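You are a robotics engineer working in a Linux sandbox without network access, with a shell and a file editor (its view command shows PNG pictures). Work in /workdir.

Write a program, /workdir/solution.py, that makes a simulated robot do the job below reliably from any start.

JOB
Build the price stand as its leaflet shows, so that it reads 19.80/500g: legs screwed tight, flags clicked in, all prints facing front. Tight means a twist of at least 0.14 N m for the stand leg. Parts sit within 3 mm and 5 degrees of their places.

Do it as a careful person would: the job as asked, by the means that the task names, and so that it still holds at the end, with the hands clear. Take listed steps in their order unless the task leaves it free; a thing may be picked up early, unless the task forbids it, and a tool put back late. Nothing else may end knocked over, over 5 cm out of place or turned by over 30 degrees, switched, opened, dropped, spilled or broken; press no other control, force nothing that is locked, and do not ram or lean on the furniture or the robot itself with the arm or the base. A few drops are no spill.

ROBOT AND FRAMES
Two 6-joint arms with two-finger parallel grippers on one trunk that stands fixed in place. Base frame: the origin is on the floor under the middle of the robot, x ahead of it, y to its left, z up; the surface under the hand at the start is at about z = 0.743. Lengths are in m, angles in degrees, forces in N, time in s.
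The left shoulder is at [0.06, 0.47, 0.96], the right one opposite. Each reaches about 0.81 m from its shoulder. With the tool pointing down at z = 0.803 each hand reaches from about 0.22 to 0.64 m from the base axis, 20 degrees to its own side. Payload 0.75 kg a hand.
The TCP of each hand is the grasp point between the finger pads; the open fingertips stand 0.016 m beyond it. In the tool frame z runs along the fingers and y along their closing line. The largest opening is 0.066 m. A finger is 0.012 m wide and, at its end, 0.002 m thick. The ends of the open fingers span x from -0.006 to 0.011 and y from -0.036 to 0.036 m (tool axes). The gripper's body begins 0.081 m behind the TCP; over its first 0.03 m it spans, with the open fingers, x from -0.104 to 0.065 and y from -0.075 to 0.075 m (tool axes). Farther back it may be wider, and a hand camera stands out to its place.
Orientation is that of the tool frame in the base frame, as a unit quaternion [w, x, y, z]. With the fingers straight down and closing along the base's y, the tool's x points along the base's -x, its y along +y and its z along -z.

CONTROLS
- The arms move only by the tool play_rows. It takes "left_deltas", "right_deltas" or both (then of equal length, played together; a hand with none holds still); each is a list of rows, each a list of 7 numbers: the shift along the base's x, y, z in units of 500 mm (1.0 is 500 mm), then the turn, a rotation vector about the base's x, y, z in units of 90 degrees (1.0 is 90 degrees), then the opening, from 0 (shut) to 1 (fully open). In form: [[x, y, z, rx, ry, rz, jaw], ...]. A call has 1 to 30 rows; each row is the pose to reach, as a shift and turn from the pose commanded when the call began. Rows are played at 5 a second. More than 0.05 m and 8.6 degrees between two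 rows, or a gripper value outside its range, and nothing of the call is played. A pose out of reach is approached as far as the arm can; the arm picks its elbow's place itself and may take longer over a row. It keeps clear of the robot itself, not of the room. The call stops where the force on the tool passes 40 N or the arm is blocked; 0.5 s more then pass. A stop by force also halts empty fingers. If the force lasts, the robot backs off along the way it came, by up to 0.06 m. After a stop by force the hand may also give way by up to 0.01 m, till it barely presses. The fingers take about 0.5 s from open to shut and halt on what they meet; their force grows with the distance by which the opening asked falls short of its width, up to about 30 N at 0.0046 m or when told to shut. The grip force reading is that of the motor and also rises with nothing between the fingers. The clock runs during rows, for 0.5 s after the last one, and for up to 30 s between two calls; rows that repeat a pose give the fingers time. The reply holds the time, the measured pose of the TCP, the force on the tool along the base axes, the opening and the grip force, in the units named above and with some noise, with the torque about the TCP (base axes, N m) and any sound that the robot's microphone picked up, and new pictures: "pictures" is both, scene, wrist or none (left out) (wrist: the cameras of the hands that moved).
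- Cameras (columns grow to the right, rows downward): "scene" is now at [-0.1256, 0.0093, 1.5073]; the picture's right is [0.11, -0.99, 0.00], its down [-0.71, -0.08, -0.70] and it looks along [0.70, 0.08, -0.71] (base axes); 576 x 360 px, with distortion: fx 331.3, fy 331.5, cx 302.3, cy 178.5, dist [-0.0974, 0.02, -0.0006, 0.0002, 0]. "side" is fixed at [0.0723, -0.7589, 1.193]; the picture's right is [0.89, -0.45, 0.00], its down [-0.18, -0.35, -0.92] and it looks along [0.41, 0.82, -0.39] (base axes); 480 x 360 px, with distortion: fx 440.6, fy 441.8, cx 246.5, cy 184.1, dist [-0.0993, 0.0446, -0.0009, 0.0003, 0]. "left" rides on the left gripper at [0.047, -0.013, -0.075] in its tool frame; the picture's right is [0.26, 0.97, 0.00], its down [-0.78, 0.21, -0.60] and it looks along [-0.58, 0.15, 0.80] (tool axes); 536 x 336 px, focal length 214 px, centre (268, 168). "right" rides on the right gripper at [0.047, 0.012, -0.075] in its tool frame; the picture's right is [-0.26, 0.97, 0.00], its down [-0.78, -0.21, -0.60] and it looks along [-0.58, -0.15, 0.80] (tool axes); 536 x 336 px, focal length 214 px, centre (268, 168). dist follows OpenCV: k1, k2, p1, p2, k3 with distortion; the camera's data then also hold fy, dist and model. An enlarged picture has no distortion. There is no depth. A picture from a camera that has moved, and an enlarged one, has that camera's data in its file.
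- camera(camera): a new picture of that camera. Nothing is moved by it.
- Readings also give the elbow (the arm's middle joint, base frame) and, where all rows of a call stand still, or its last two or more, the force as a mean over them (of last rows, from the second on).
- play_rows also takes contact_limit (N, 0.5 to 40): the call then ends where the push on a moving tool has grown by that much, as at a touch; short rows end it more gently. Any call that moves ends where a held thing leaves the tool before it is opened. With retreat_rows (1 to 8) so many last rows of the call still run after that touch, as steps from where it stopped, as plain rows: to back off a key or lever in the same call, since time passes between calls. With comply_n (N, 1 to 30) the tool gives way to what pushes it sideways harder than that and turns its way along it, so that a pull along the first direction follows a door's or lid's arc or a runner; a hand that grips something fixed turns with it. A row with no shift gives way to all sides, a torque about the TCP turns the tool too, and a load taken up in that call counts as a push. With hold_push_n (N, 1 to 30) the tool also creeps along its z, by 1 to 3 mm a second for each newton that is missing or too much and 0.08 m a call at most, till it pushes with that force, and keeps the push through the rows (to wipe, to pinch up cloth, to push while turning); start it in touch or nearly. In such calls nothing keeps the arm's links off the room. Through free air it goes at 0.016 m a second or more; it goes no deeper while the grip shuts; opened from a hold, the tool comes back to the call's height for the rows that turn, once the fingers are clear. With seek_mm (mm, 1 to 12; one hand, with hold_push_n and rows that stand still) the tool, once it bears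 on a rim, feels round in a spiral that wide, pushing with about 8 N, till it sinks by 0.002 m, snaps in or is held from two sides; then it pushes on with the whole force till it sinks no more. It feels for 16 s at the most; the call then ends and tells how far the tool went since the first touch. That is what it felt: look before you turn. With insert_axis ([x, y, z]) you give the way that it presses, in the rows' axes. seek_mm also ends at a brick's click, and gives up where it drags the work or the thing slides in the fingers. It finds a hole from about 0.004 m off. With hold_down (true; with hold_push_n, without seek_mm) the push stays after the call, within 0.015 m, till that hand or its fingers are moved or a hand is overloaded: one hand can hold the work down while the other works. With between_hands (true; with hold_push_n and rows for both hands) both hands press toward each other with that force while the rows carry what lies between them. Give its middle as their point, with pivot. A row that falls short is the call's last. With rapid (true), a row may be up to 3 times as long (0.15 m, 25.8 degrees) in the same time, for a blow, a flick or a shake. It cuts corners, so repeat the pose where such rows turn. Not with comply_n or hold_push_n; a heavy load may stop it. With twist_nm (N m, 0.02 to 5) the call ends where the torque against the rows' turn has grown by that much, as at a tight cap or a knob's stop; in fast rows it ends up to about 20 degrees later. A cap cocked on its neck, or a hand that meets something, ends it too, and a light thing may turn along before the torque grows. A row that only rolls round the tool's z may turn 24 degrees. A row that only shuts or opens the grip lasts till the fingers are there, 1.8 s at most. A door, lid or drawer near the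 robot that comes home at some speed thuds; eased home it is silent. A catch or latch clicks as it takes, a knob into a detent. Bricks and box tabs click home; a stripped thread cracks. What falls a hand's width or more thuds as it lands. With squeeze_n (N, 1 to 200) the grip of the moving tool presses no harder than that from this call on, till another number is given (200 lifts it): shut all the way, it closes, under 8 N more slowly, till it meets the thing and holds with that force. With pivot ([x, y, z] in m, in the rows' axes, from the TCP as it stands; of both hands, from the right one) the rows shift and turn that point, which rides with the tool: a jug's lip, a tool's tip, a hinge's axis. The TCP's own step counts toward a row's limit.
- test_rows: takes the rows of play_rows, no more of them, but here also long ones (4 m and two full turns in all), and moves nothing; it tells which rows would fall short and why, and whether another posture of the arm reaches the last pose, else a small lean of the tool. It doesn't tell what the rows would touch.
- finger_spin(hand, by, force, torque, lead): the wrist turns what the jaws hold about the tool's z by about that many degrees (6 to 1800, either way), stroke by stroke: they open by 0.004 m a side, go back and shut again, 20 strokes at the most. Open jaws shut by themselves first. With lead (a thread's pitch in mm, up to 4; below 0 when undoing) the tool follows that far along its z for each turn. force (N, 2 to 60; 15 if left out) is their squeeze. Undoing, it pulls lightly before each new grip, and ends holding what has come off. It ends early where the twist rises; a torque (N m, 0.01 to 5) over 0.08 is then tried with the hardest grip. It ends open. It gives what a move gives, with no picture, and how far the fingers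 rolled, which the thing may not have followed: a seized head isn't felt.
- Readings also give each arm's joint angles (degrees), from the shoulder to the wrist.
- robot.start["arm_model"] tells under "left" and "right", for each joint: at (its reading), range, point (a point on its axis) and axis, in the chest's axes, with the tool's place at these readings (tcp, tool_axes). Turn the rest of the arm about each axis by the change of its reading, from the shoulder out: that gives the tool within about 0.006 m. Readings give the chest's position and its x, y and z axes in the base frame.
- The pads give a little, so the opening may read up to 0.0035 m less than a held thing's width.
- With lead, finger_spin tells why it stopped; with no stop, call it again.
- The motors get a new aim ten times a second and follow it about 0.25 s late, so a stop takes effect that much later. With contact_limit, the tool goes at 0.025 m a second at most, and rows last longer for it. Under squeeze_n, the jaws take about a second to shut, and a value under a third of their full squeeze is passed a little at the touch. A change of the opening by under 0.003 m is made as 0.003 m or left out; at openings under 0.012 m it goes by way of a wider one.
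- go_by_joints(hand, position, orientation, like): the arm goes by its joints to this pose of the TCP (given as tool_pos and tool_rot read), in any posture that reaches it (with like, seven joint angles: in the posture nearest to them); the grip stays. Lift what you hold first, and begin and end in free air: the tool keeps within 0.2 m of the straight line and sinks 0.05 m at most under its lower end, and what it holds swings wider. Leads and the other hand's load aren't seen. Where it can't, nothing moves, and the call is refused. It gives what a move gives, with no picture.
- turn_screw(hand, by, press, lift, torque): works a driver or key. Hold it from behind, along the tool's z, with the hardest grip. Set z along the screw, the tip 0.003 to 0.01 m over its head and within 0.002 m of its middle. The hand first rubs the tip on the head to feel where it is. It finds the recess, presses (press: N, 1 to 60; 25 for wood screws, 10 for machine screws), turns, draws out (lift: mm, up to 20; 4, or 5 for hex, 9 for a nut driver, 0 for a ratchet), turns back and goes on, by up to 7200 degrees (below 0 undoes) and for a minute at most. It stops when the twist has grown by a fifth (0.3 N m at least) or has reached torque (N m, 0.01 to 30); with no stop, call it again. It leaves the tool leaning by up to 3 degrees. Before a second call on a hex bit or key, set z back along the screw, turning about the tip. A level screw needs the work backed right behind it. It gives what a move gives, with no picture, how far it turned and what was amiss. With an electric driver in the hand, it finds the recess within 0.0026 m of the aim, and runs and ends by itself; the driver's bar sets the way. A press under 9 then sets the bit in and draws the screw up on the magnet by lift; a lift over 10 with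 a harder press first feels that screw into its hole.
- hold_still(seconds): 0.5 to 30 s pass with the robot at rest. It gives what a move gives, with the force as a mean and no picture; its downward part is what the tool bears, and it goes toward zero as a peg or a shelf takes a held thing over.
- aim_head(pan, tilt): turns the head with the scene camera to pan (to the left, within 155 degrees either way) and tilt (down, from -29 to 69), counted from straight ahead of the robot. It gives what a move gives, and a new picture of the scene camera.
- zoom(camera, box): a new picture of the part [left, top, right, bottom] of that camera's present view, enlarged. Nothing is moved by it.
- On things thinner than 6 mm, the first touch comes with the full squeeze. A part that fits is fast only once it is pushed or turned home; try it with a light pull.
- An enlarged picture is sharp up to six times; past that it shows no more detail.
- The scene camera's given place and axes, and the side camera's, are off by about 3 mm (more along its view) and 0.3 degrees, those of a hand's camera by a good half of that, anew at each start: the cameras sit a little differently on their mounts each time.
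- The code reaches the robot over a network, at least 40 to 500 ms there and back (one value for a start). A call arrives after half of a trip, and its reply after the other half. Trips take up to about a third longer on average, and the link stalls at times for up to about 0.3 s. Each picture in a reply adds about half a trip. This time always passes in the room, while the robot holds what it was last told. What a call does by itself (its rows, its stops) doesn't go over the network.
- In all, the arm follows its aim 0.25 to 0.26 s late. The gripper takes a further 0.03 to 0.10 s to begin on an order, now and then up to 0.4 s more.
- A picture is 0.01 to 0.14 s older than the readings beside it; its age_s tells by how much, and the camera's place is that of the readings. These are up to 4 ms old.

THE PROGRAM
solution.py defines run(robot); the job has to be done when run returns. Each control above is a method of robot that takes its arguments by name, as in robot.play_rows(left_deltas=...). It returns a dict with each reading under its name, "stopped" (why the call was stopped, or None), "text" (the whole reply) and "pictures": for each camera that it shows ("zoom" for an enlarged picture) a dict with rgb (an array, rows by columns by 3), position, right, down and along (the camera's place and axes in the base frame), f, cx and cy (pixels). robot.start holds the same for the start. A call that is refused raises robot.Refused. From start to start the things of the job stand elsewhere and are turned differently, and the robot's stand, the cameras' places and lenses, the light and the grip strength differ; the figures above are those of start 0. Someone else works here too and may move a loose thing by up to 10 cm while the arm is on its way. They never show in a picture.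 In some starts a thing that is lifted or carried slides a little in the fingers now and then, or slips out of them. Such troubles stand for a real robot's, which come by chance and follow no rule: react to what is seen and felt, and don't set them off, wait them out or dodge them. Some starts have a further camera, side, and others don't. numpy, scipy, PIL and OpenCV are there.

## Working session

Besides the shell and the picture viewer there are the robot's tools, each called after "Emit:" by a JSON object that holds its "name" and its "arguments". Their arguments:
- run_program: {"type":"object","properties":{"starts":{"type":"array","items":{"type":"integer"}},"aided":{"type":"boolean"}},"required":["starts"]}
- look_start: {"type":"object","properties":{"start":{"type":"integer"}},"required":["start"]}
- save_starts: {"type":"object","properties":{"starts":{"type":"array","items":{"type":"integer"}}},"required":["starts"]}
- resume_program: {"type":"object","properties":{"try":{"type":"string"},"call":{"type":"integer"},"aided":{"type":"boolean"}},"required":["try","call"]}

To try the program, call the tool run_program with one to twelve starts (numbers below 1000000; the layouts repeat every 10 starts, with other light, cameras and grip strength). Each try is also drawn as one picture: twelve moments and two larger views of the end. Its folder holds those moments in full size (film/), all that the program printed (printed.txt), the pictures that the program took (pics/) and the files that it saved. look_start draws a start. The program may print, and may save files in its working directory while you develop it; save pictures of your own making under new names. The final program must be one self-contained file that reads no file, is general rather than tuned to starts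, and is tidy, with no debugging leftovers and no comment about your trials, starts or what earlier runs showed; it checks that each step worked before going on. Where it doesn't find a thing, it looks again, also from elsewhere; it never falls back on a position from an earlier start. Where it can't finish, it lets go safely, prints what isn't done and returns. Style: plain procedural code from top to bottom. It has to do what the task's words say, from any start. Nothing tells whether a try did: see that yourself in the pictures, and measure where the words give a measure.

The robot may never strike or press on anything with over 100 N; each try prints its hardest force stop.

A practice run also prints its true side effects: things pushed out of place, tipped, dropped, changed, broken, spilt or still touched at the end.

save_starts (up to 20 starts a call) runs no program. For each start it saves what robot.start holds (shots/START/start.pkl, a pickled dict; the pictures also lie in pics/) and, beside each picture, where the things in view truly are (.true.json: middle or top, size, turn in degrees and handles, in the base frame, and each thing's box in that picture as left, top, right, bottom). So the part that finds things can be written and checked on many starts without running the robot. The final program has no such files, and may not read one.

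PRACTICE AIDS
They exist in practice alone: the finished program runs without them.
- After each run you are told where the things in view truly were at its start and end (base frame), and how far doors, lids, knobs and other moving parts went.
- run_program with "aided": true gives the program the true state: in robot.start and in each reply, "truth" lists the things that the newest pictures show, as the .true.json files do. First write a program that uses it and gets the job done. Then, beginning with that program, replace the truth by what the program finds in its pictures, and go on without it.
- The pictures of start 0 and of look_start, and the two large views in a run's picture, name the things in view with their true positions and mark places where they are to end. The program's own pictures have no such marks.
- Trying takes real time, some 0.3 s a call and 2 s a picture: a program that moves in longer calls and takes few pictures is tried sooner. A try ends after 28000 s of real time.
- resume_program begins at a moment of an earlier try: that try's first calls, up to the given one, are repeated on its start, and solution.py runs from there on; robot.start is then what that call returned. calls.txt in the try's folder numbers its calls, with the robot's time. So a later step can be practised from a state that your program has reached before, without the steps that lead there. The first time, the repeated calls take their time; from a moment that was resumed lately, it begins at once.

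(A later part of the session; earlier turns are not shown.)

```bash
cd /workdir && cat src/p3.py src/p4.py
```

```text
# ---------------------------------------------------------------------------- room and reach

def gaps(middles, radii, boxes):
    """For each set of balls, its least distance from the boxes, up to 30 mm."""
    points = middles.reshape(-1, 3)
    radius = np.tile(radii, len(middles))
    low, high = (points.T - radius - 30).copy(), (points.T + radius + 30).copy()
    least = np.full(len(points), 30.0)
    outer = low.min(1), high.max(1)
    for T, half in boxes:
        centre, reach = -T[:3, 3] @ T[:3, :3], half @ np.abs(T[:3, :3])
        a, b = centre - reach, centre + reach
        if (a < outer[1]).all() and (b > outer[0]).all():
            k = np.flatnonzero((low[2] < b[2]) & (low[1] < b[1]) & (high[1] > a[1])
                               & (low[0] < b[0]) & (high[0] > a[0]))
            beyond = np.maximum(np.abs(apply(T, points[k])) - half, 0)
            least[k] = np.minimum(least[k], np.sqrt((beyond ** 2).sum(1)) - radius[k])
    return least.reshape(len(middles), -1).min(1)


def obstacles(without=()):
    return solids(without) + placed_boxes(np.eye(4), SURROUNDINGS)


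def part_balls(shape):
    """Balls that cover a shape, for carrying it."""
    balls = []
    for box in shape["boxes"]:
        low, high = box[::2], box[1::2]
        r = max((high - low).min() / 2, (high - low).max() / 30)
        grid = [np.linspace(a + r, b - r, int((b - a) / (1.6 * r)) + 1) if b - a > 2.1 * r
                else [(a + b) / 2] for a, b in zip(low, high)]
        balls += [(x, y, z, 1.2 * r) for x in grid[0] for y in grid[1] for z in grid[2]]
    return np.array(balls)


def tool_balls(hand, opening, load=None):
    """The balls of a hand with a margin round its body, and those of what it carries."""
    balls = hand_balls(hand, opening)
    balls[:, 3] += np.clip((-balls[:, 2] - 20) / 20, 0, 3)
    if load:
        carried = part_balls(shape_of(load))
        carried[:, :3] = apply(nodes[load]["T"], carried[:, :3])
        balls = np.vstack([balls, carried])
    return balls


def clearance(hand, q, balls, boxes, other_arm=True):
    middles, radii = arm_balls(true_links(hand, q), balls)
    least = gaps(middles, radii, boxes)
    if other_arm:
        others, sizes = robot_balls([OTHER[hand]])
        big, near = radii > 5, sizes > 5
        near &= (np.abs(others - middles.mean((0, 1))) < np.ptp(middles, axis=(0, 1)) + 150).all(1)
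        for other, size in zip(others[near], sizes[near]):
            apart = np.linalg.norm(middles[:, big] - other, axis=2) - radii[big] - size - 10
            least = np.minimum(least, apart.min(1))
    return least


def joints_at(hand, T):
    """The joint readings at which the hand truly has this pose."""
    return joints_for(hand, inv(where("base")) @ T) - joint_error(hand)


def tool_at(hand, q):
    return true_links(hand, q)[6]


def stretch(hand, a, b, balls, boxes):
    """Postures along a straight way in joint space, with their travel and clearance."""
    count = int(np.abs(b - a) @ (600, 600, 450, 220, 260, 120) / 7) + 2
    q = np.linspace(a, b, count)
    T = links(hand, q)[6]
    corners = apply(T, [(0, 0, 30), (-100, 0, -110), (0, 70, -85), (0, -70, -85)])
    travel = np.r_[0, np.cumsum(np.linalg.norm(np.diff(corners, axis=0), axis=2).max(1))]
    return q, travel, clearance(hand, q, balls, boxes)


def route(hand, goal, balls, boxes):
    """A free way to a posture, straight or by way of higher postures; None if there is none."""
    start = arms[hand]["q"]
    ends = clearance(hand, np.array([start, goal]), balls, boxes)

    def free(a, b, first=30, last=30):
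        q, travel, room = stretch(hand, a, b, balls, boxes)
        need = np.minimum(first - 1.5 + 0.1 * travel, last - 1.5 + 0.1 * (travel[-1] - travel))
        return (q, room) if (room >= np.minimum(need, 14)).all() else None

    def above(q, count):
        T = tool_at(hand, q)
        inward = unit((apply(where("base"), shoulder(hand)) - T[:3, 3]) * (1, 1, 0))
        height = np.linspace(15, 230, count)[:, None]
        shifts = height * (EZ + inward * rng.uniform(0, 1, (count, 1)) ** 2
                           + rng.normal(0, 0.25, (count, 3)) * (1, 1, 0))
        postures = joints_at(hand, pose(shifts) @ T)
        return postures[joint_room(postures) > -3 * DEG]

    direct = free(start, goal, *ends)
    if direct:
        return [direct]
    for count in (12, 40):
        outs = [(start, None)] + [(q, free(start, q, first=ends[0])) for q in above(start, count)]
        ins = [(goal, None)] + [(q, free(q, goal, last=ends[1])) for q in above(goal, count)]
        outs, ins = ([way for k, way in enumerate(ways) if k == 0 or way[1]] for ways in (outs, ins))
        pairs = [(np.abs(a[0] - start)[:3].sum() + np.abs(b[0] - goal)[:3].sum(), i, j)
                 for i, a in enumerate(outs) for j, b in enumerate(ins) if i or j]
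        pairs.sort()
        for _, i, j in pairs[::1 + len(pairs) // 60]:
            across = free(outs[i][0], ins[j][0], 30 if i else ends[0], 30 if j else ends[1])
            if across:
                return [way for way in (outs[i][1], across, ins[j][1]) if way]
    return None


# ---------------------------------------------------------------------------- moving
# The servos are soft and have friction, so each command leads its posture by the expected
# sag and drag, and a move ends with the command where the joints do not creep.

SAG = np.array([0, -0.162, -0.15, -0.7, -0.05, -1.8]) * DEG
DRAG = np.array([0.15, 0.2, 0.25, 0.12, 0.1, 0.1]) * DEG
LOAD_DRAG = np.array([0, 0.085, 0.03, 0, 0, 0]) * DEG
STIFFNESS = np.array([43, 265, 227, 10, 37, 10.4])


def command_for(hand, q, direction=0.0, force=np.zeros(3)):
    """The commanded tool pose that holds a posture, drags it along or pushes with a force."""
    arm, frames = arms[hand], links(hand, q)
    torque = weight_torques(hand, frames)
    push = joint_torques(hand, frames, [(5, frames[6][:3, 3], force @ where("base")[:3, :3])])
    drag = DRAG + LOAD_DRAG * np.abs(torque) + arm["drag"]
    return links(hand, q + SAG * torque + arm["bias"] + direction * drag + push / STIFFNESS)[6]


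def take_command(hand):
    """Sets the command anew after a call that has moved it by itself."""
    T = command_for(hand, arms[hand]["q"])
    arms[hand]["command"] = T
    note(state["robot"].go_by_joints(
        hand=hand, position=list(T[:3, 3] / 1000),
        orientation=list(np.roll(Rotation.from_matrix(T[:3, :3]).as_quat(), 1))))


def send(hand, commands, **options):
    """Plays commanded poses as rows. Returns why the robot stopped, or None."""
    arm = arms[hand]
    while commands:
        rows, last = [], arm["command"]
        while commands and len(rows) < 30 and angle(inv(arm["command"]) @ last) < 150 * DEG:
            d = between(last, commands[0], last[:3, 3])
            part = max(np.linalg.norm(d[:3]) / 48, np.linalg.norm(d[3:]) / (8.3 * DEG))
            last = commands.pop(0) if part <= 1 else twist(d / np.ceil(part), last[:3, 3]) @ last
            d = between(arm["command"], last, arm["command"][:3, 3])
            rows.append([*map(float, d / np.repeat([500, 90 * DEG], 3)), arm["jaw"] / FULL_OPENING])
        reply = note(state["robot"].play_rows(**{hand + "_deltas": rows}, pictures="none", **options))
        arm["command"] = last
        if reply["stopped"]:
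            take_command(hand)
            return reply["stopped"]
    return None


def follow(hand, postures, learn=True):
    """Goes through postures, one a row, and comes to rest in the last."""
    arm = arms[hand]
    steps = np.diff(np.vstack([arm["q"], postures]), axis=0)
    directions = np.clip(steps / (0.05 * DEG), -1, 1)
    commands = [command_for(hand, q, d) for q, d in zip(postures, directions)]
    stopped = send(hand, commands + [commands[-1]] * 2 + [command_for(hand, postures[-1])])
    if learn and not stopped:
        miss = np.clip(postures[-1] - arm["q"], -0.6 * DEG, 0.6 * DEG)
        miss *= np.abs(steps[-3:].sum(0)) > 0.6 * DEG
        arm["bias"] += 0.3 * miss
        arm["drag"] += 0.15 * miss * directions[-1]
    return stopped


def travel(hand, T, without=()):
    """Moves a hand to a pose by a free way, slowly where room is scarce."""
    arm, goal = arms[hand], joints_at(hand, T)
    if joint_room(goal) < -3 * DEG:
        return False
    balls = tool_balls(hand, arm["opening"] if arm["held"] else arm["jaw"], arm["held"])
    ways = route(hand, goal, balls, obstacles((arm["held"], *without)))
    if ways is None:
        return False
    postures = []
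    for q, room in ways:
        T = links(hand, q)[6]
        shift = np.linalg.norm(np.diff(T[:, :3, 3], axis=0), axis=1)
        pace = np.clip(room[1:] * 1.5 - 3, 8, 42)
        rows = np.r_[0, np.cumsum(np.maximum(shift / pace, angle(inv(T[:-1]) @ T[1:]) / (7 * DEG)))]
        part = np.interp(np.linspace(0, rows[-1], int(rows[-1]) + 2)[1:], rows, np.linspace(0, 1, len(q)))
        postures += list(q[0] + part[:, None] * (q[-1] - q[0]))
    return follow(hand, np.array(postures)) is None


def straight(hand, T, pace=6.0):
    """The postures along a straight line from the hand's true pose to another; None if too far."""
    here = where(hand)
    d = between(here, T, here[:3, 3])
    count = int(max(np.linalg.norm(d[:3]) / pace, np.linalg.norm(d[3:]) / (pace * 0.8 * DEG))) + 1
    way = twist(np.linspace(0, d, count + 1)[1:], here[:3, 3]) @ here
    postures = joints_at(hand, way @ inv(nodes[hand]["T"]))
    return postures if (joint_room(postures) > -4 * DEG).all() else None


def slide(hand, T, pace=6.0, learn=True):
    postures = straight(hand, T, pace)
    return postures is not None and follow(hand, postures, learn) is None


def set_jaw(hand, opening, **options):
    arms[hand]["jaw"] = float(np.clip(opening, 0, FULL_OPENING))
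    return send(hand, [arms[hand]["command"]] * 3, **options)


def park(hand):
    """Takes a hand to its own side, out of the other's way and of the head's view."""
    spot = where("base") @ pose((270, 430 * SIDE[hand], 1090)) @ turn(EY, 180 * DEG)
    return np.linalg.norm(where(hand)[:3, 3] - spot[:3, 3]) < 20 or travel(hand, spot)


# ---------------------------------------------------------------------------- choosing grasps

LIFT, BACK_OFF, FINGER_GAP = 35.0, 45.0, 4.5


def grasp_table(kind):
    """All grasps of a kind of part, as tool poses in its frame with their width and cost."""
    if kind.startswith("tile"):
        width = float(kind[4:])
        grips = [(EX, 10, (0, 0, 18), 2, 0), (EX, 10, (0, 0, 0), 4, 2),
                 (EY, width, (0, 0, 17), 3, 0.3), (EY, width, (0, 0, 17), 0, 0.8),
                 (EY, width, (0, 0, 0), 3, 0.6), (EY, width, (0, 0, 0), 0, 1.1),
                 (EZ, 56, (0, 0, 0), 3, 1.5), (EZ, 56, (0, 0, 0), 0, 2)]
    elif kind == "leg":
        grips = [(EY, 18, (0, 0, 35), 5, 0)]
    elif kind == "rail":
        grips = [(EX, 38, (0, y, 24), 3, abs(y) / 6) for y in (0, -15, 15, -30, 30)]
    elif kind == "card":
        spots = [(0, 111)] + [(s * y, z) for s in (-1, 1)
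                              for y, z in ((25, 111), (50, 111), (80, 111), (80, 80))]
        grips = [(EX, 5, (0, y, z), 2, abs(y) / 30) for y, z in spots]
    else:
        grips = [(EX, 5, (0, 0, 118), 5, 0)]
    poses, widths, costs = [], [], []
    for axis, width, point, depth, cost in grips:
        for z in rot(np.outer(np.arange(0, 360, 10) * DEG, axis)) @ np.roll(axis, 1):
            for y in (axis, -axis):
                R = np.c_[np.cross(y, z), y, z]
                poses.append(pose(point + depth * z - R @ FINGERTIP, R))
                widths.append(width)
                costs.append(cost)
    poses = np.array(poses)
    own = placed_boxes(np.eye(4), SHAPES[kind]["boxes"])
    keep = gaps(apply(poses, PALM_BALLS[:, :3]), PALM_BALLS[:, 3], own) > 4
    return dict(T=poses[keep], width=np.array(widths)[keep], cost=np.array(costs)[keep])


GRASPS = {kind: grasp_table(kind) for kind in SHAPES if kind not in ("board", "foot")}


def alike(kind, T):
    """The poses that make no difference to a part's job: a leg may be turned about its axis."""
    if kind != "leg":
        return T[None]
    level = np.arctan2(-T[2, 0], T[2, 1]) + np.pi / 2 if abs(T[2, 2]) < 0.7 else 0
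    return T @ turn(EZ, level + np.arange(0, 360, 15 if abs(T[2, 2]) > 0.7 else 180) * DEG)


def stance_costs(hand, T, widths, boxes):
    """What it costs to come to these tool poses open and to rise from them; inf if it cannot."""
    cost = np.full(len(T), np.inf)
    k = np.flatnonzero(T[:, 2, 2] < 0.2)
    if len(k) == 0:
        return cost
    q = joints_at(hand, np.stack([T[k], T[k] @ up(-BACK_OFF / 3), T[k] @ up(-BACK_OFF),
                                  up(LIFT) @ T[k]]))
    room = joint_room(q).min(0)
    smooth = np.nan_to_num(np.ptp(q, axis=0).max(1), nan=9) < 40 * DEG
    k, q, room = k[(room > 0) & smooth], q[:, (room > 0) & smooth], room[(room > 0) & smooth]
    for width in np.unique(widths[k]):
        balls = tool_balls(hand, min(width + 2 * FINGER_GAP, FULL_OPENING))
        i = np.flatnonzero(widths[k] == width)
        gap = np.full(len(i), 30.0)
        for stage in q:
            if len(i):
                gap = np.minimum(gap, clearance(hand, stage[i], balls, boxes, False))
                i, gap = i[gap > 0.3], gap[gap > 0.3]
        tilt = np.arccos(np.clip(-T[k[i], 2, 2], -1, 1))
        cost[k[i]] = (3 * np.maximum(1 - gap / 7, 0) ** 2 + (tilt / (70 * DEG)) ** 2
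                      + 1.5 * np.maximum(1 - room[i] / (20 * DEG), 0) ** 2)
    return cost


def grasp_costs(kind, T, boxes, wanted=None, skews=(0,)):
    """Cost and tool pose of each hand's grasps of a part at pose T. A skewed grasp meets the
    part at an angle, and the part swings square as it is lifted."""
    table, skews = GRASPS[kind], np.array(skews)
    leans = twist(np.outer(skews * DEG, np.r_[0, 0, 0, EX]), FINGERTIP - 4 * EZ)
    cost = np.full((2, len(table["T"])), np.inf)
    tools, squares = np.zeros((2,) + cost.shape + (4, 4))
    for h, hand in enumerate(HANDS):
        k = np.arange(cost.shape[1]) if wanted is None else np.flatnonzero(wanted[h])
        if len(k):
            square = alike(kind, T)[None] @ table["T"][k, None]
            options = (square[:, :, None] @ leans).reshape(len(k), -1, 4, 4)
            widths = np.repeat(table["width"][k], options.shape[1])
            costs = stance_costs(hand, options.reshape(-1, 4, 4), widths, boxes)
            costs = (costs.reshape(len(k), -1, len(skews)) + np.abs(skews) / 5).reshape(len(k), -1)
            best, each = costs.argmin(1), np.arange(len(k))
            cost[h, k] = costs[each, best] + table["cost"][k] / 2
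            tools[h, k], squares[h, k] = options[each, best], square[each, best // len(skews)]
    return cost, tools, squares


def resting_poses(kind):
    """The ways a part can be set down on the origin."""
    if kind.startswith("tile"):
        ways = [(up(28), 30), (up(5) @ turn(EY, 90 * DEG), 45), (up(5) @ turn(EY, -90 * DEG), 45)]
    elif kind == "leg":
        ways = [(np.eye(4), 360), (pose((-30, 0, 13.9)) @ turn(EY, 96.6 * DEG), 45)]
    elif kind == "rail":
        ways = [(np.eye(4), 15)]
    else:
        ways = []
    return [turn(EZ, a * DEG) @ T for T, step in ways for a in range(0, 360, step)]


def set_down_places(name, boxes):
    """Poses on the free part of the board where a part can wait to be gripped anew."""
    kind, raised = parts[name]["kind"], [b for b in boxes if (inv(b[0])[2, 3] + b[1].max() > 1)]
    raised = [(T, half) for T, half in raised if -T[:3, 3] @ T[:3, 2] + half @ np.abs(T[:3, 2]) > 1]
    grid = np.array([(x, y, 6.0) for x in range(-135, 121, 15) for y in range(-170, 171, 10)])
    free = np.minimum(gaps(grid[:, None], np.array([25.0]), raised) + 25, 48)
    spots = []
    for k in np.argsort(-free + 0.03 * grid[:, 0]):
        if free[k] > 24 and all(np.linalg.norm(grid[k] - spot) > 65 for spot in spots):
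            spots.append(grid[k])
    poses = np.array([pose(spot * (1, 1, 0)) @ T for spot in spots[:12] for T in resting_poses(kind)])
    if len(poses) == 0:
        return []
    balls = part_balls(SHAPES[kind])
    middles = apply(poses, balls[:, :3])
    return list(poses[(gaps(middles, balls[:, 3], raised) > 6)
                      & (middles[:, :, 0].min(1) > (-230 if kind == "rail" else -153))])


def plan(name, goal, barred=()):
    """The first step of the cheapest way to bring a part to its goal, with at most three
    set-downs: hand, grasp and the pose to put it in. None if there is no way."""
    kind, boxes = parts[name]["kind"], obstacles([name])
    skews = {"leg": (0,), "rail": (0, -10, 10, -18, 18), "card": (0, -7, 7, -14, 14)}.get(kind, (0, -10, 10))
    taking, tools, squares = grasp_costs(kind, where(name), boxes, skews=skews)
    for hand, tool in barred:
        h = HANDS.index(hand)
        taking[h] += 6 * (angle(inv(tool) @ tools[h]) < 25 * DEG)
    giving = 2 * grasp_costs(kind, goal, boxes)[0]
    total, target = taking + giving, [goal] * taking.size
    if total.min() > 9:
        places = set_down_places(name, boxes)
        wanted = np.isfinite(taking) | np.isfinite(giving)
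        costs = [grasp_costs(kind, T, boxes, wanted)[0] for T in places]
        onward = np.array([5 + (cost + giving).min() for cost in costs])
        if places and min(total.min(), (np.min(costs + taking, (1, 2)) + onward).min()) > 20:
            costs = [grasp_costs(kind, T, boxes)[0] for T in places]
            for _ in range(2):
                via = np.min(costs + onward[:, None, None], 0)
                onward = np.minimum(onward, 5 + np.min(costs + via, (1, 2)))
        for T, cost, rest in zip(places, costs, onward):
            better = taking + cost + rest < total
            total = np.where(better, taking + cost + rest, total)
            target = [T if b else old for b, old in zip(better.ravel(), target)]
    if not np.isfinite(total.min()):
        return None
    h, k = np.unravel_index(total.argmin(), total.shape)
    return dict(hand=HANDS[h], grasp=k, tool=tools[h, k], square=squares[h, k], cost=total.min(),
                width=GRASPS[kind]["width"][k], target=target[total.argmin()],
                final=target[total.argmin()] is goal)
```

```bash
cd /workdir && cat src/p6.py dev.py solution.py build.sh py
```

```text
# ---------------------------------------------------------------------------- looking

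def look(camera, points, most=6.0, first=()):
    view = snap(camera, box_round(camera, points, most))
    return track_all(view, first)


def corners(name):
    return apply(where(name), shape_of(name)["corners"])


def round_about(point, radius):
    return point + radius * np.vstack([np.eye(3), -np.eye(3)])


def aim_head():
    robot = state["robot"]
    way = apply(inv(where("base")), (0, 0, 20)) - 1000 * np.array(state["lens"]["scene"]["position"])
    reply = note(robot.aim_head(pan=float(np.arctan2(way[1], way[0]) / DEG),
                                tilt=float(np.arctan2(-way[2], np.hypot(*way[:2])) / DEG)))
    note_fixed_camera("scene", reply["pictures"]["scene"])


def inspect(hand, name):
    """Looks at a part with a hand's camera and the head's. Tells whether it is where it was thought."""
    fits = [look(camera, round_about(middle(name), shape_of(name)["radius"] + 12), 4, [name]).get(name)
            for camera in ("scene", hand + " camera")]
    return any(fit and fit["support"] > 0.6 for fit in fits)


# ---------------------------------------------------------------------------- taking

def take(name, step):
    hand, arm = step["hand"], arms[step["hand"]]
    grasp = inv(where(name)) @ step["tool"]
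    square = inv(where(name)) @ step["square"]
    park(OTHER[hand])
    arm["jaw"] = min(step["width"] + 2 * FINGER_GAP, FULL_OPENING)
    if not travel(hand, step["tool"] @ up(-BACK_OFF)) or not inspect(hand, name):
        return False
    for back in (16, 0):
        slide(hand, where(name) @ grasp @ up(-back))
        inspect(hand, name)
    set_jaw(hand, 0)
    print(name, "width", arm["opening"])
    put_part(name, parts[name]["kind"], where(hand) @ inv(square), LOOSE * (1.5, 0.6, 1.5, 2, 4, 2), hand,
             where(hand) @ pose(FINGERTIP))
    arm["held"] = name
    slide(hand, up(LIFT) @ where(hand))
    return inspect(hand, name)


# ---------------------------------------------------------------------------- putting

def best_alike(name, goal):
    """Of the poses that are as good as the goal, the one that suits the holding hand best."""
    hand, options = nodes[name]["parent"], alike(parts[name]["kind"], goal)
    widths = np.full(len(options), round(arms[hand]["opening"] + 1.5))
    costs = stance_costs(hand, options @ inv(nodes[name]["T"]), widths, obstacles([name]))
    return options[costs.argmin()]


def put(name, parent, place, depth):
    """Lowers the held part into its place, which lies so deep under a rim."""
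    hand, shape = nodes[name]["parent"], shape_of(name)
    place = inv(where(parent)) @ best_alike(name, where(parent) @ place)
    end = shape["corners"][::2].copy()

    def tool(height):
        return where(parent) @ up(height) @ place @ inv(nodes[name]["T"])

    def offset():
        return apply(inv(where(parent)) @ where(name), end) - apply(place, end)

    def watch():
        spot = apply(where(parent) @ up(depth) @ place, end)
        points = np.vstack([round_about(spot.mean(0), 35), spot, corners(name)])
        return [look(camera, points, 5, [name]).get(name) for camera in ("scene", hand + " camera")]

    if not travel(hand, tool(depth + 20)):
        return False
    watch()
    for attempt in range(8):
        slide(hand, tool(depth + 3))
        watch()
        before = offset().mean(0)
        slide(hand, tool(max(depth - 7, -3)), 2.5, learn=False)
        print(name, "hover", before, "then", offset().mean(0), "depth", depth)
        if offset()[:, 2].mean() < max(depth - 3.5, 1.5):
            break
    else:
        return False
    if depth > 4:
        slide(hand, tool(-4), 3, learn=False)
        print(name, "bottom", offset().mean(0))
    watch()
    print(name, "seen", offset().mean(0), six_(inv(place) @ inv(where(parent)) @ where(name)))
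    return True


def six_(T):
    return np.r_[T[:3, 3], rotvec(T[:3, :3]) / DEG]


def let_go(name, parent):
    hand, arm = nodes[name]["parent"], arms[nodes[name]["parent"]]
    send(hand, [command_for(hand, arm["q"])])
    hang(name, parent)
    loosen(name, LOOSE * (0.7, 0.7, 1.5, 1.5, 1.5, 1.5))
    arm["held"] = None
    set_jaw(hand, arm["opening"] + 1.5 + 2 * FINGER_GAP)
    slide(hand, where(hand) @ up(-BACK_OFF), 8)
    return inspect(hand, name)


# ---------------------------------------------------------------------------- screwing

def stroke_options(name):
    """The longest clockwise stroke about a leg: its hand and tool poses in the leg's frame."""
    boxes, best = obstacles([name]), (0, None, None)
    yaws = turn(EZ, -np.arange(0, 720, 7.5) * DEG)
    axis = pose(where(name)[:3, 3])
    for hand in HANDS:
        balls = tool_balls(hand, 18 + 2 * FINGER_GAP)
        for tilt in (0, -7, 7, -14, 14, -22, 22, -30, 30):
            tools = yaws @ up(38) @ turn(EY, (180 + tilt) * DEG) @ pose(-FINGERTIP + 5 * EZ)
            q = joints_at(hand, axis @ tools)
            fine = joint_room(q) > 2 * DEG
            if fine.any():
                fine[fine] = clearance(hand, q[fine], balls, boxes, False) > 4
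            first = 0
            for k in range(1, len(q)):
                if not (fine[k] and fine[k - 1] and np.abs(q[k] - q[k - 1]).max() < 15 * DEG):
                    first = k
                worth = min(k - first, 32) / (1 + abs(tilt) / 12)
                if worth > best[0]:
                    best = (worth, hand, tools[first:k + 1])
    return best[1:]


def stroke(hand, postures, push=0.0):
    steps = np.diff(postures, axis=0)
    commands = [command_for(hand, q, np.clip(d / (0.05 * DEG), -1, 1), -push * EZ)
                for q, d in zip(postures[1:], steps)]
    return send(hand, commands + commands[-1:])


def twist_on(hand, q):
    """The twist about the upright that a hand keeps up at the end of a stroke, less its friction."""
    replies = [note(state["robot"].hold_still(seconds=0.5)) for _ in range(3)]
    axis = (inv(where("base")) @ where(hand))[:3, 2]
    felt = np.mean([np.dot(reply[hand + "_moment"], axis) for reply in replies])
    lag = (q - arms[hand]["q"])[5] * joint_signs(hand)[5] * STIFFNESS[5]
    return min(felt - 0.04, lag - 0.06)


def screw(name, stud):
    """Turns a leg down its stud till the fingers slip at a twist well over the one asked for."""
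    hand, tools = stroke_options(name)
    park(OTHER[hand])
    squeeze, turned = 20, 0

    def axis():
        return pose(apply(where("foot"), (0, stud, FOOT_TOP + 3)))

    arms[hand]["jaw"] = 18 + 2 * FINGER_GAP
    if not travel(hand, axis() @ tools[0] @ up(-BACK_OFF)) or not inspect(hand, name):
        return False
    tight = False
    while not tight and turned < 2600:
        slide(hand, axis() @ tools[0])
        postures = joints_at(hand, axis() @ tools @ inv(nodes[hand]["T"]))
        set_jaw(hand, 0, squeeze_n=squeeze)
        stroke(hand, postures, 4)
        turned += 7.5 * (len(tools) - 1)
        if abs(postures[-1, 5] - arms[hand]["q"][5]) > 0.8 * DEG:
            torque = twist_on(hand, postures[-1])
            print(name, "twist", turned, squeeze, torque)
            tight = torque > 0.19
            squeeze += 5 * (nodes[name]["T"][2, 3] < FOOT_TOP + 1.5)
        set_jaw(hand, 18 + 2 * FINGER_GAP, squeeze_n=200)
        loosen(name, LOOSE * (0.1, 0.1, 1.2, 0.3, 0.3, 0))
        loosen("foot", RESTING * 1.5)
        if not tight:
            follow(hand, postures[-2::-1])
        inspect(hand, name)
    slide(hand, where(hand) @ up(-BACK_OFF), 8)
    return tight


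def bring(name, parent, place, depth):
    for _ in range(6):
        step = plan(name, where(parent) @ place)
        if step is None or not take(name, step):
            return False
        if step["final"]:
            return put(name, parent, place, depth) and let_go(name, parent)
        put(name, "board", step["target"], 0)
        let_go(name, "board")
    return False
"""dev helpers: truth, drawing"""
import sys, json, glob, pickle, time
sys.path.insert(0,'/workdir')
import numpy as np, cv2
import sol
from sol import *
np.set_printoptions(precision=2,suppress=True,linewidth=200)
NAMES={'tile rail':('rail','rail'),'yuan tile':('yuan','tile30'),'number one tile':('one','tile30'),'number nine tile':('nine','tile30'),'point tile':('point','tile16'),
 'number eight tile':('eight','tile30'),'number zero tile':('zero','tile30'),'weight tile':('weight','tile44'),'red name card':('card','card'),'orange star flag':('star','star'),
 'green round flag':('round','round'),'number five tile':('five','tile30'),'number three tile':('three','tile30'),'number seven tile':('seven','tile30'),'stand foot':('foot','foot')}
def truth_things(s):
    seen={}
    for f in glob.glob(f'/workdir/shots/{s%10}/pics/*.true.json')+glob.glob(f'/workdir/shots/{s%10+10}/pics/*.true.json'):
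        for t in json.load(open(f))['things']:
            n=t['name']
            if n=='stand leg': n='leg L' if t['centre'][1]>[x for x in (-0.01,-0.01,0.04,-0.01,0.09,-0.11,-0.01,-0.04,0.09,0.09)][s%10] else 'leg R'
            seen[n]=t
    return seen
def truth_board(s):
    c=truth_things(s)['red name card']['centre']; return np.array([c[0]*1000-140,c[1]*1000,751])
def truth_parts(s):
    """approximate poses in board frame (lying/leaning orientation only approximate)"""
    th=truth_things(s); o=truth_board(s); out={}
    for n,t in th.items():
        if n not in NAMES and not n.startswith('leg'): continue
        name,kind=NAMES.get(n,(n,'leg')); c=np.array(t['centre'])*1000-o
        R=turn(EZ,(t['yaw']+90)*DEG)
        if t['tilt']>5: R=R@turn(EY,t['tilt']*DEG)
        out[name]=(kind,pose(c)@R@pose(-SHAPES[kind]['centre']))
    for name,kind,T in (('foot','foot',pose((-25,0,0))),('seven','tile30',pose((116,225,29))),('three','tile30',pose((-58,225,29))),('five','tile30',pose((-116,-225,29)))):
        out.setdefault(name,(kind,T))
    return out
def save(im,f='/workdir/tmp/a.png'): cv2.imwrite(f,np.ascontiguousarray(im[...,::-1]))
def overlay(view,sc=2,names=None):
    im=cv2.resize((255*(view['rgb']/255.)**0.7).astype(np.uint8),None,fx=sc,fy=sc,interpolation=cv2.INTER_CUBIC)
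    for n in names or parts:
        e=seen_edges(view,shape_of(n),where(n),solids([n]),most=900)
        if len(e)<3: continue
        px,nr,_=edge_lines(view,e,np.zeros(3)); r,st=nearest_edges(view,px,nr,1.2)
        for p,a in zip(px,r):
            x,y=((p+0.5)*sc).astype(int); im[max(y-1,0):y+1,max(x-1,0):x+1]=(0,255,0) if abs(a)<1.2 else (255,0,255)
    return im
def grid(ims,cols):
    h=max(i.shape[0] for i in ims); w=max(i.shape[1] for i in ims); ims=[np.pad(i,((0,h-i.shape[0]),(0,w-i.shape[1]),(0,0))) for i in ims]
    while len(ims)%cols: ims.append(ims[0]*0)
    return np.vstack([np.hstack(ims[i:i+cols]) for i in range(0,len(ims),cols)])
def six(T): return np.r_[T[:3,3],rotvec(T[:3,:3])/DEG]
def sd(name,other='board',centre=None): return np.sqrt(np.diag(doubt(name,other,middle(name) if centre is None else centre)))/LOOSE
class Fake:
    def __init__(s,start): s.start=start
def setup_truth(s,start=None,robot=None,spread=1.0):
    start=start or pickle.load(open(f'/workdir/shots/{s}/start.pkl','rb')); begin(robot or Fake(start))
    nodes['base']['T']=pose(-truth_board(s)); loosen('base',np.array([3,3,2,.05*DEG,.05*DEG,.5*DEG]),np.eye(4))
    for n,(k,T) in truth_parts(s).items(): put_part(n,k,T,LOOSE*spread)
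class Rec:
    """records all calls"""
    def __init__(s,robot): s.robot=robot; s.start=robot.start; s.Refused=robot.Refused; s.log=[]; s.n=0
    def __getattr__(s,name):
        def call(**kw):
            s.n+=1
            r=getattr(s.robot,name)(**kw); s.log.append((name,kw,r)); return r
        return call
    def dump(s): pickle.dump((s.start,s.log),open('log.pkl','wb'))
VIEWS=[]
def hook_views(out='ov'):
    import os; os.makedirs(out,exist_ok=True); orig=sol.track_all
    def track_all(view,first=()):
        f=orig(view,first); n=state['robot'].n
        cv2.imwrite('%s/%04d_%s.jpg'%(out,n,view['camera'].split()[0]),overlay(view,1.5)[...,::-1],[cv2.IMWRITE_JPEG_QUALITY,92])
        log('  look',n,view['camera'],'%.2fmm/px'%(np.linalg.norm(middle(first[0])-view['T'][:3,3])/view['f']) if first else '',' '.join('%s %.2f/%d'%(k,x['support'],x['surprise']) for k,x in f.items()))
        return f
    sol.track_all=track_all
def log(*a):
    with open('log.txt','a') as f: print(*a,file=f)
def hook_moves():
    orig=sol.follow
    def follow(hand,postures,*a,**k):
        r=orig(hand,postures,*a,**k); T=links(hand,postures[-1])[6]; A=links(hand,arms[hand]['q'])[6]
        log('  move',state['robot'].n,hand,len(postures),'miss',(arms[hand]['q']-postures[-1])/DEG,between(T,A,T[:3,3])[:3],r or '')
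        return r
    sol.follow=follow
def start_truth(robot,s):
    """dev start: truth for parts, short calibration"""
    rec=Rec(robot); setup_truth(s,robot.start,rec); hook_views(); hook_moves()
    note_fixed_camera('scene',robot.start['pictures']['scene'])
    for h in HANDS:
        take_command(h); f=calibrate_mount(h); log('mount',h,f and f['support'],six(nodes[h+' camera']['T']))
    for h in HANDS: sol.track_all(snap(h+' camera',(0,0,536,336)))
    for h in HANDS: park(h)
    aim_head()
    for x in (-90,90):
        for y in (-140,140): look('scene',round_about(np.array([x,y,0]),130))
    return rec
def checkpoint(tag):
    st={k:v for k,v in state.items() if k!='robot'}; n=state['robot'].n
    pickle.dump((st,nodes,parts,arms,n),open('ck_%s.pkl'%tag.replace(' ',''),'wb')); log('CHECKPOINT',tag,n)
def restore(robot,f):
    st,no,pa,ar,n=pickle.load(open('/workdir/runs/'+f,'rb')); rec=Rec(robot); rec.n=n
    for a,b in ((state,st),(nodes,no),(parts,pa),(arms,ar)): a.clear(); a.update(b)
    state['robot']=rec; hook_views(); hook_moves(); return rec
import sys; sys.path.insert(0,'/workdir')
from dev import *
def run(robot):
    rec=start_truth(robot,3)
    try:
        for name,y in (('leg R',-80),('leg L',80)):
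            print(bring(name,'foot',pose((0,y,17.5)),6.5), screw(name,y), six(nodes[name]['T'])); checkpoint(name)
        print(bring('rail','foot',pose((0,0,62)),13),six(nodes['rail']['T'])); checkpoint('rail')
        for name in ('one','point','nine'):
            print(bring(name,'rail',pose((POCKET_X,POCKETS[name][0],RAIL_TOP-24+28)),24),six(nodes[name]['T'])); checkpoint(name)
    finally: rec.dump()
#!/bin/bash
cd /workdir && cat src/p[0-9].py > sol.py
#!/bin/bash
export OMP_NUM_THREADS=1 OPENBLAS_NUM_THREADS=1 PYTHONPATH=/workdir:$PYTHONPATH; cd /workdir; ./build.sh; exec python3 "$@"
```

```bash
cd /workdir && ls runs/011_start3 runs/011_start3/ov | head -150; cat runs/011_start3/printed.txt | head -150
```

```text
runs/011_start3:
calls.txt
ck_legL.pkl
ck_legR.pkl
ck_nine.pkl
ck_one.pkl
ck_point.pkl
ck_rail.pkl
film
film.png
log.pkl
log.txt
ov
pics
printed.txt
solution.py

runs/011_start3/ov:
0005_left.jpg
0006_right.jpg
0010_scene.jpg
0011_scene.jpg
0012_scene.jpg
0013_scene.jpg
0015_scene.jpg
0016_right.jpg
0018_scene.jpg
0019_right.jpg
0021_scene.jpg
0022_right.jpg
0025_scene.jpg
0026_right.jpg
0028_scene.jpg
0029_right.jpg
0031_scene.jpg
0032_right.jpg
0035_scene.jpg
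0036_right.jpg
0040_scene.jpg
0041_right.jpg
0044_scene.jpg
0045_right.jpg
0053_scene.jpg
0054_right.jpg
0062_scene.jpg
0063_right.jpg
0071_scene.jpg
0072_right.jpg
0080_scene.jpg
0081_right.jpg
0089_scene.jpg
0090_right.jpg
0101_scene.jpg
0102_right.jpg
0110_scene.jpg
0111_right.jpg
0122_scene.jpg
0123_right.jpg
0131_scene.jpg
0132_right.jpg
0140_scene.jpg
0141_right.jpg
0149_scene.jpg
0150_right.jpg
0154_scene.jpg
0155_left.jpg
0157_scene.jpg
0158_left.jpg
0160_scene.jpg
0161_left.jpg
0164_scene.jpg
0165_left.jpg
0168_scene.jpg
0169_left.jpg
0171_scene.jpg
0172_left.jpg
0175_scene.jpg
0176_left.jpg
0179_scene.jpg
0180_left.jpg
0183_scene.jpg
0184_left.jpg
0187_scene.jpg
0188_left.jpg
0191_scene.jpg
0192_left.jpg
0195_scene.jpg
0196_left.jpg
0199_scene.jpg
0200_left.jpg
0203_scene.jpg
0204_left.jpg
0207_scene.jpg
0208_right.jpg
0210_scene.jpg
0211_right.jpg
0213_scene.jpg
0214_right.jpg
0217_scene.jpg
0218_right.jpg
0220_scene.jpg
0221_right.jpg
0223_scene.jpg
0224_right.jpg
0227_scene.jpg
0228_right.jpg
0231_scene.jpg
0232_right.jpg
0236_scene.jpg
0237_right.jpg
0240_scene.jpg
0241_left.jpg
0243_scene.jpg
0244_left.jpg
0246_scene.jpg
0247_left.jpg
0250_scene.jpg
0251_left.jpg
0253_scene.jpg
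0254_right.jpg
0256_scene.jpg
0257_right.jpg
0259_scene.jpg
0260_right.jpg
0263_scene.jpg
0264_right.jpg
0266_scene.jpg
0267_right.jpg
0269_scene.jpg
0270_right.jpg
0273_scene.jpg
0274_right.jpg
0278_scene.jpg
0279_right.jpg
0282_scene.jpg
0283_right.jpg
0285_scene.jpg
0286_right.jpg
0288_scene.jpg
0289_right.jpg
0292_scene.jpg
0293_right.jpg
0295_scene.jpg
0296_right.jpg
0298_scene.jpg
0299_right.jpg
0301_scene.jpg
0302_right.jpg
0306_scene.jpg
0307_right.jpg
leg R width 16.6
leg R hover [0.3  0.05 8.46] then [0.04 0.49 0.42] depth 6.5
leg R bottom [0.24 0.67 0.42]
leg R seen [-0.11  0.26  0.08] [-0.23 -0.18  0.08  0.36  0.21  0.16]
leg R twist 1440.0 20 -0.15957650372220372
leg R twist 1920.0 20 -0.16615540083660135
True False [  -0.15  -79.9    12.61    0.57   -0.1  -105.1 ]
leg L width 16.6
leg L hover [1.42 0.42 8.99] then [ 1.83 -1.03  7.38] depth 6.5
leg L hover [0.02 1.11 8.87] then [ 2.16 -2.4   7.57] depth 6.5
leg L hover [-0.62  1.11  7.94] then [ 1.17 -0.97  7.4 ] depth 6.5
leg L hover [-0.15 -0.25  7.53] then [ 1.88 -2.62  7.35] depth 6.5
leg L hover [-0.7   0.61  9.55] then [ 3.4  -2.12  8.24] depth 6.5
leg L hover [-1.65  0.97 10.17] then [ 6.29 -1.45  7.79] depth 6.5
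leg L hover [-2.24 -1.35  9.06] then [ 5.8  -1.83  6.29] depth 6.5
leg L hover [-4.05 -2.16 10.45] then [ 0.76 -3.25  7.44] depth 6.5
False False [  16.86    0.07   40.63 -162.95  -45.23   38.27]
rail width 41.8
rail hover [ 2.64 -0.86 13.54] then [ 1.15  1.1  11.1 ] depth 13
rail hover [-0.45 -0.43 15.32] then [1.14 0.11 9.13] depth 13
rail bottom [ 0.8   0.47 -2.25]
rail seen [-0.08  0.29 -2.1 ] [-0.08  0.29 -2.1  -1.64  1.51 -1.54]
True [ 0.77 -0.96 56.67 -5.72  1.37 -1.22]
one width 8.9
False [  2.08   0.07  30.11 125.96 126.59  -0.49]
point width 8.9
point hover [ 1.3   0.55 29.71] then [ 1.17  0.21 20.39] depth 24
point bottom [4.29 1.05 8.19]
point seen [0.73 1.48 8.64] [ 0.25  0.93  8.63  1.12 -1.    2.23]
True [-2.68  9.68 47.05 -1.41 -0.15 -2.74]
nine width 8.9
nine hover [0.36 0.85 4.63] then [1.09 2.11 0.47] depth 0
nine seen [1.38 2.17 0.19] [ 2.02 -1.27  0.19 -0.22 -0.3   0.15]
False [-133.09    2.27   27.59   -0.92   -0.49   90.44]
```

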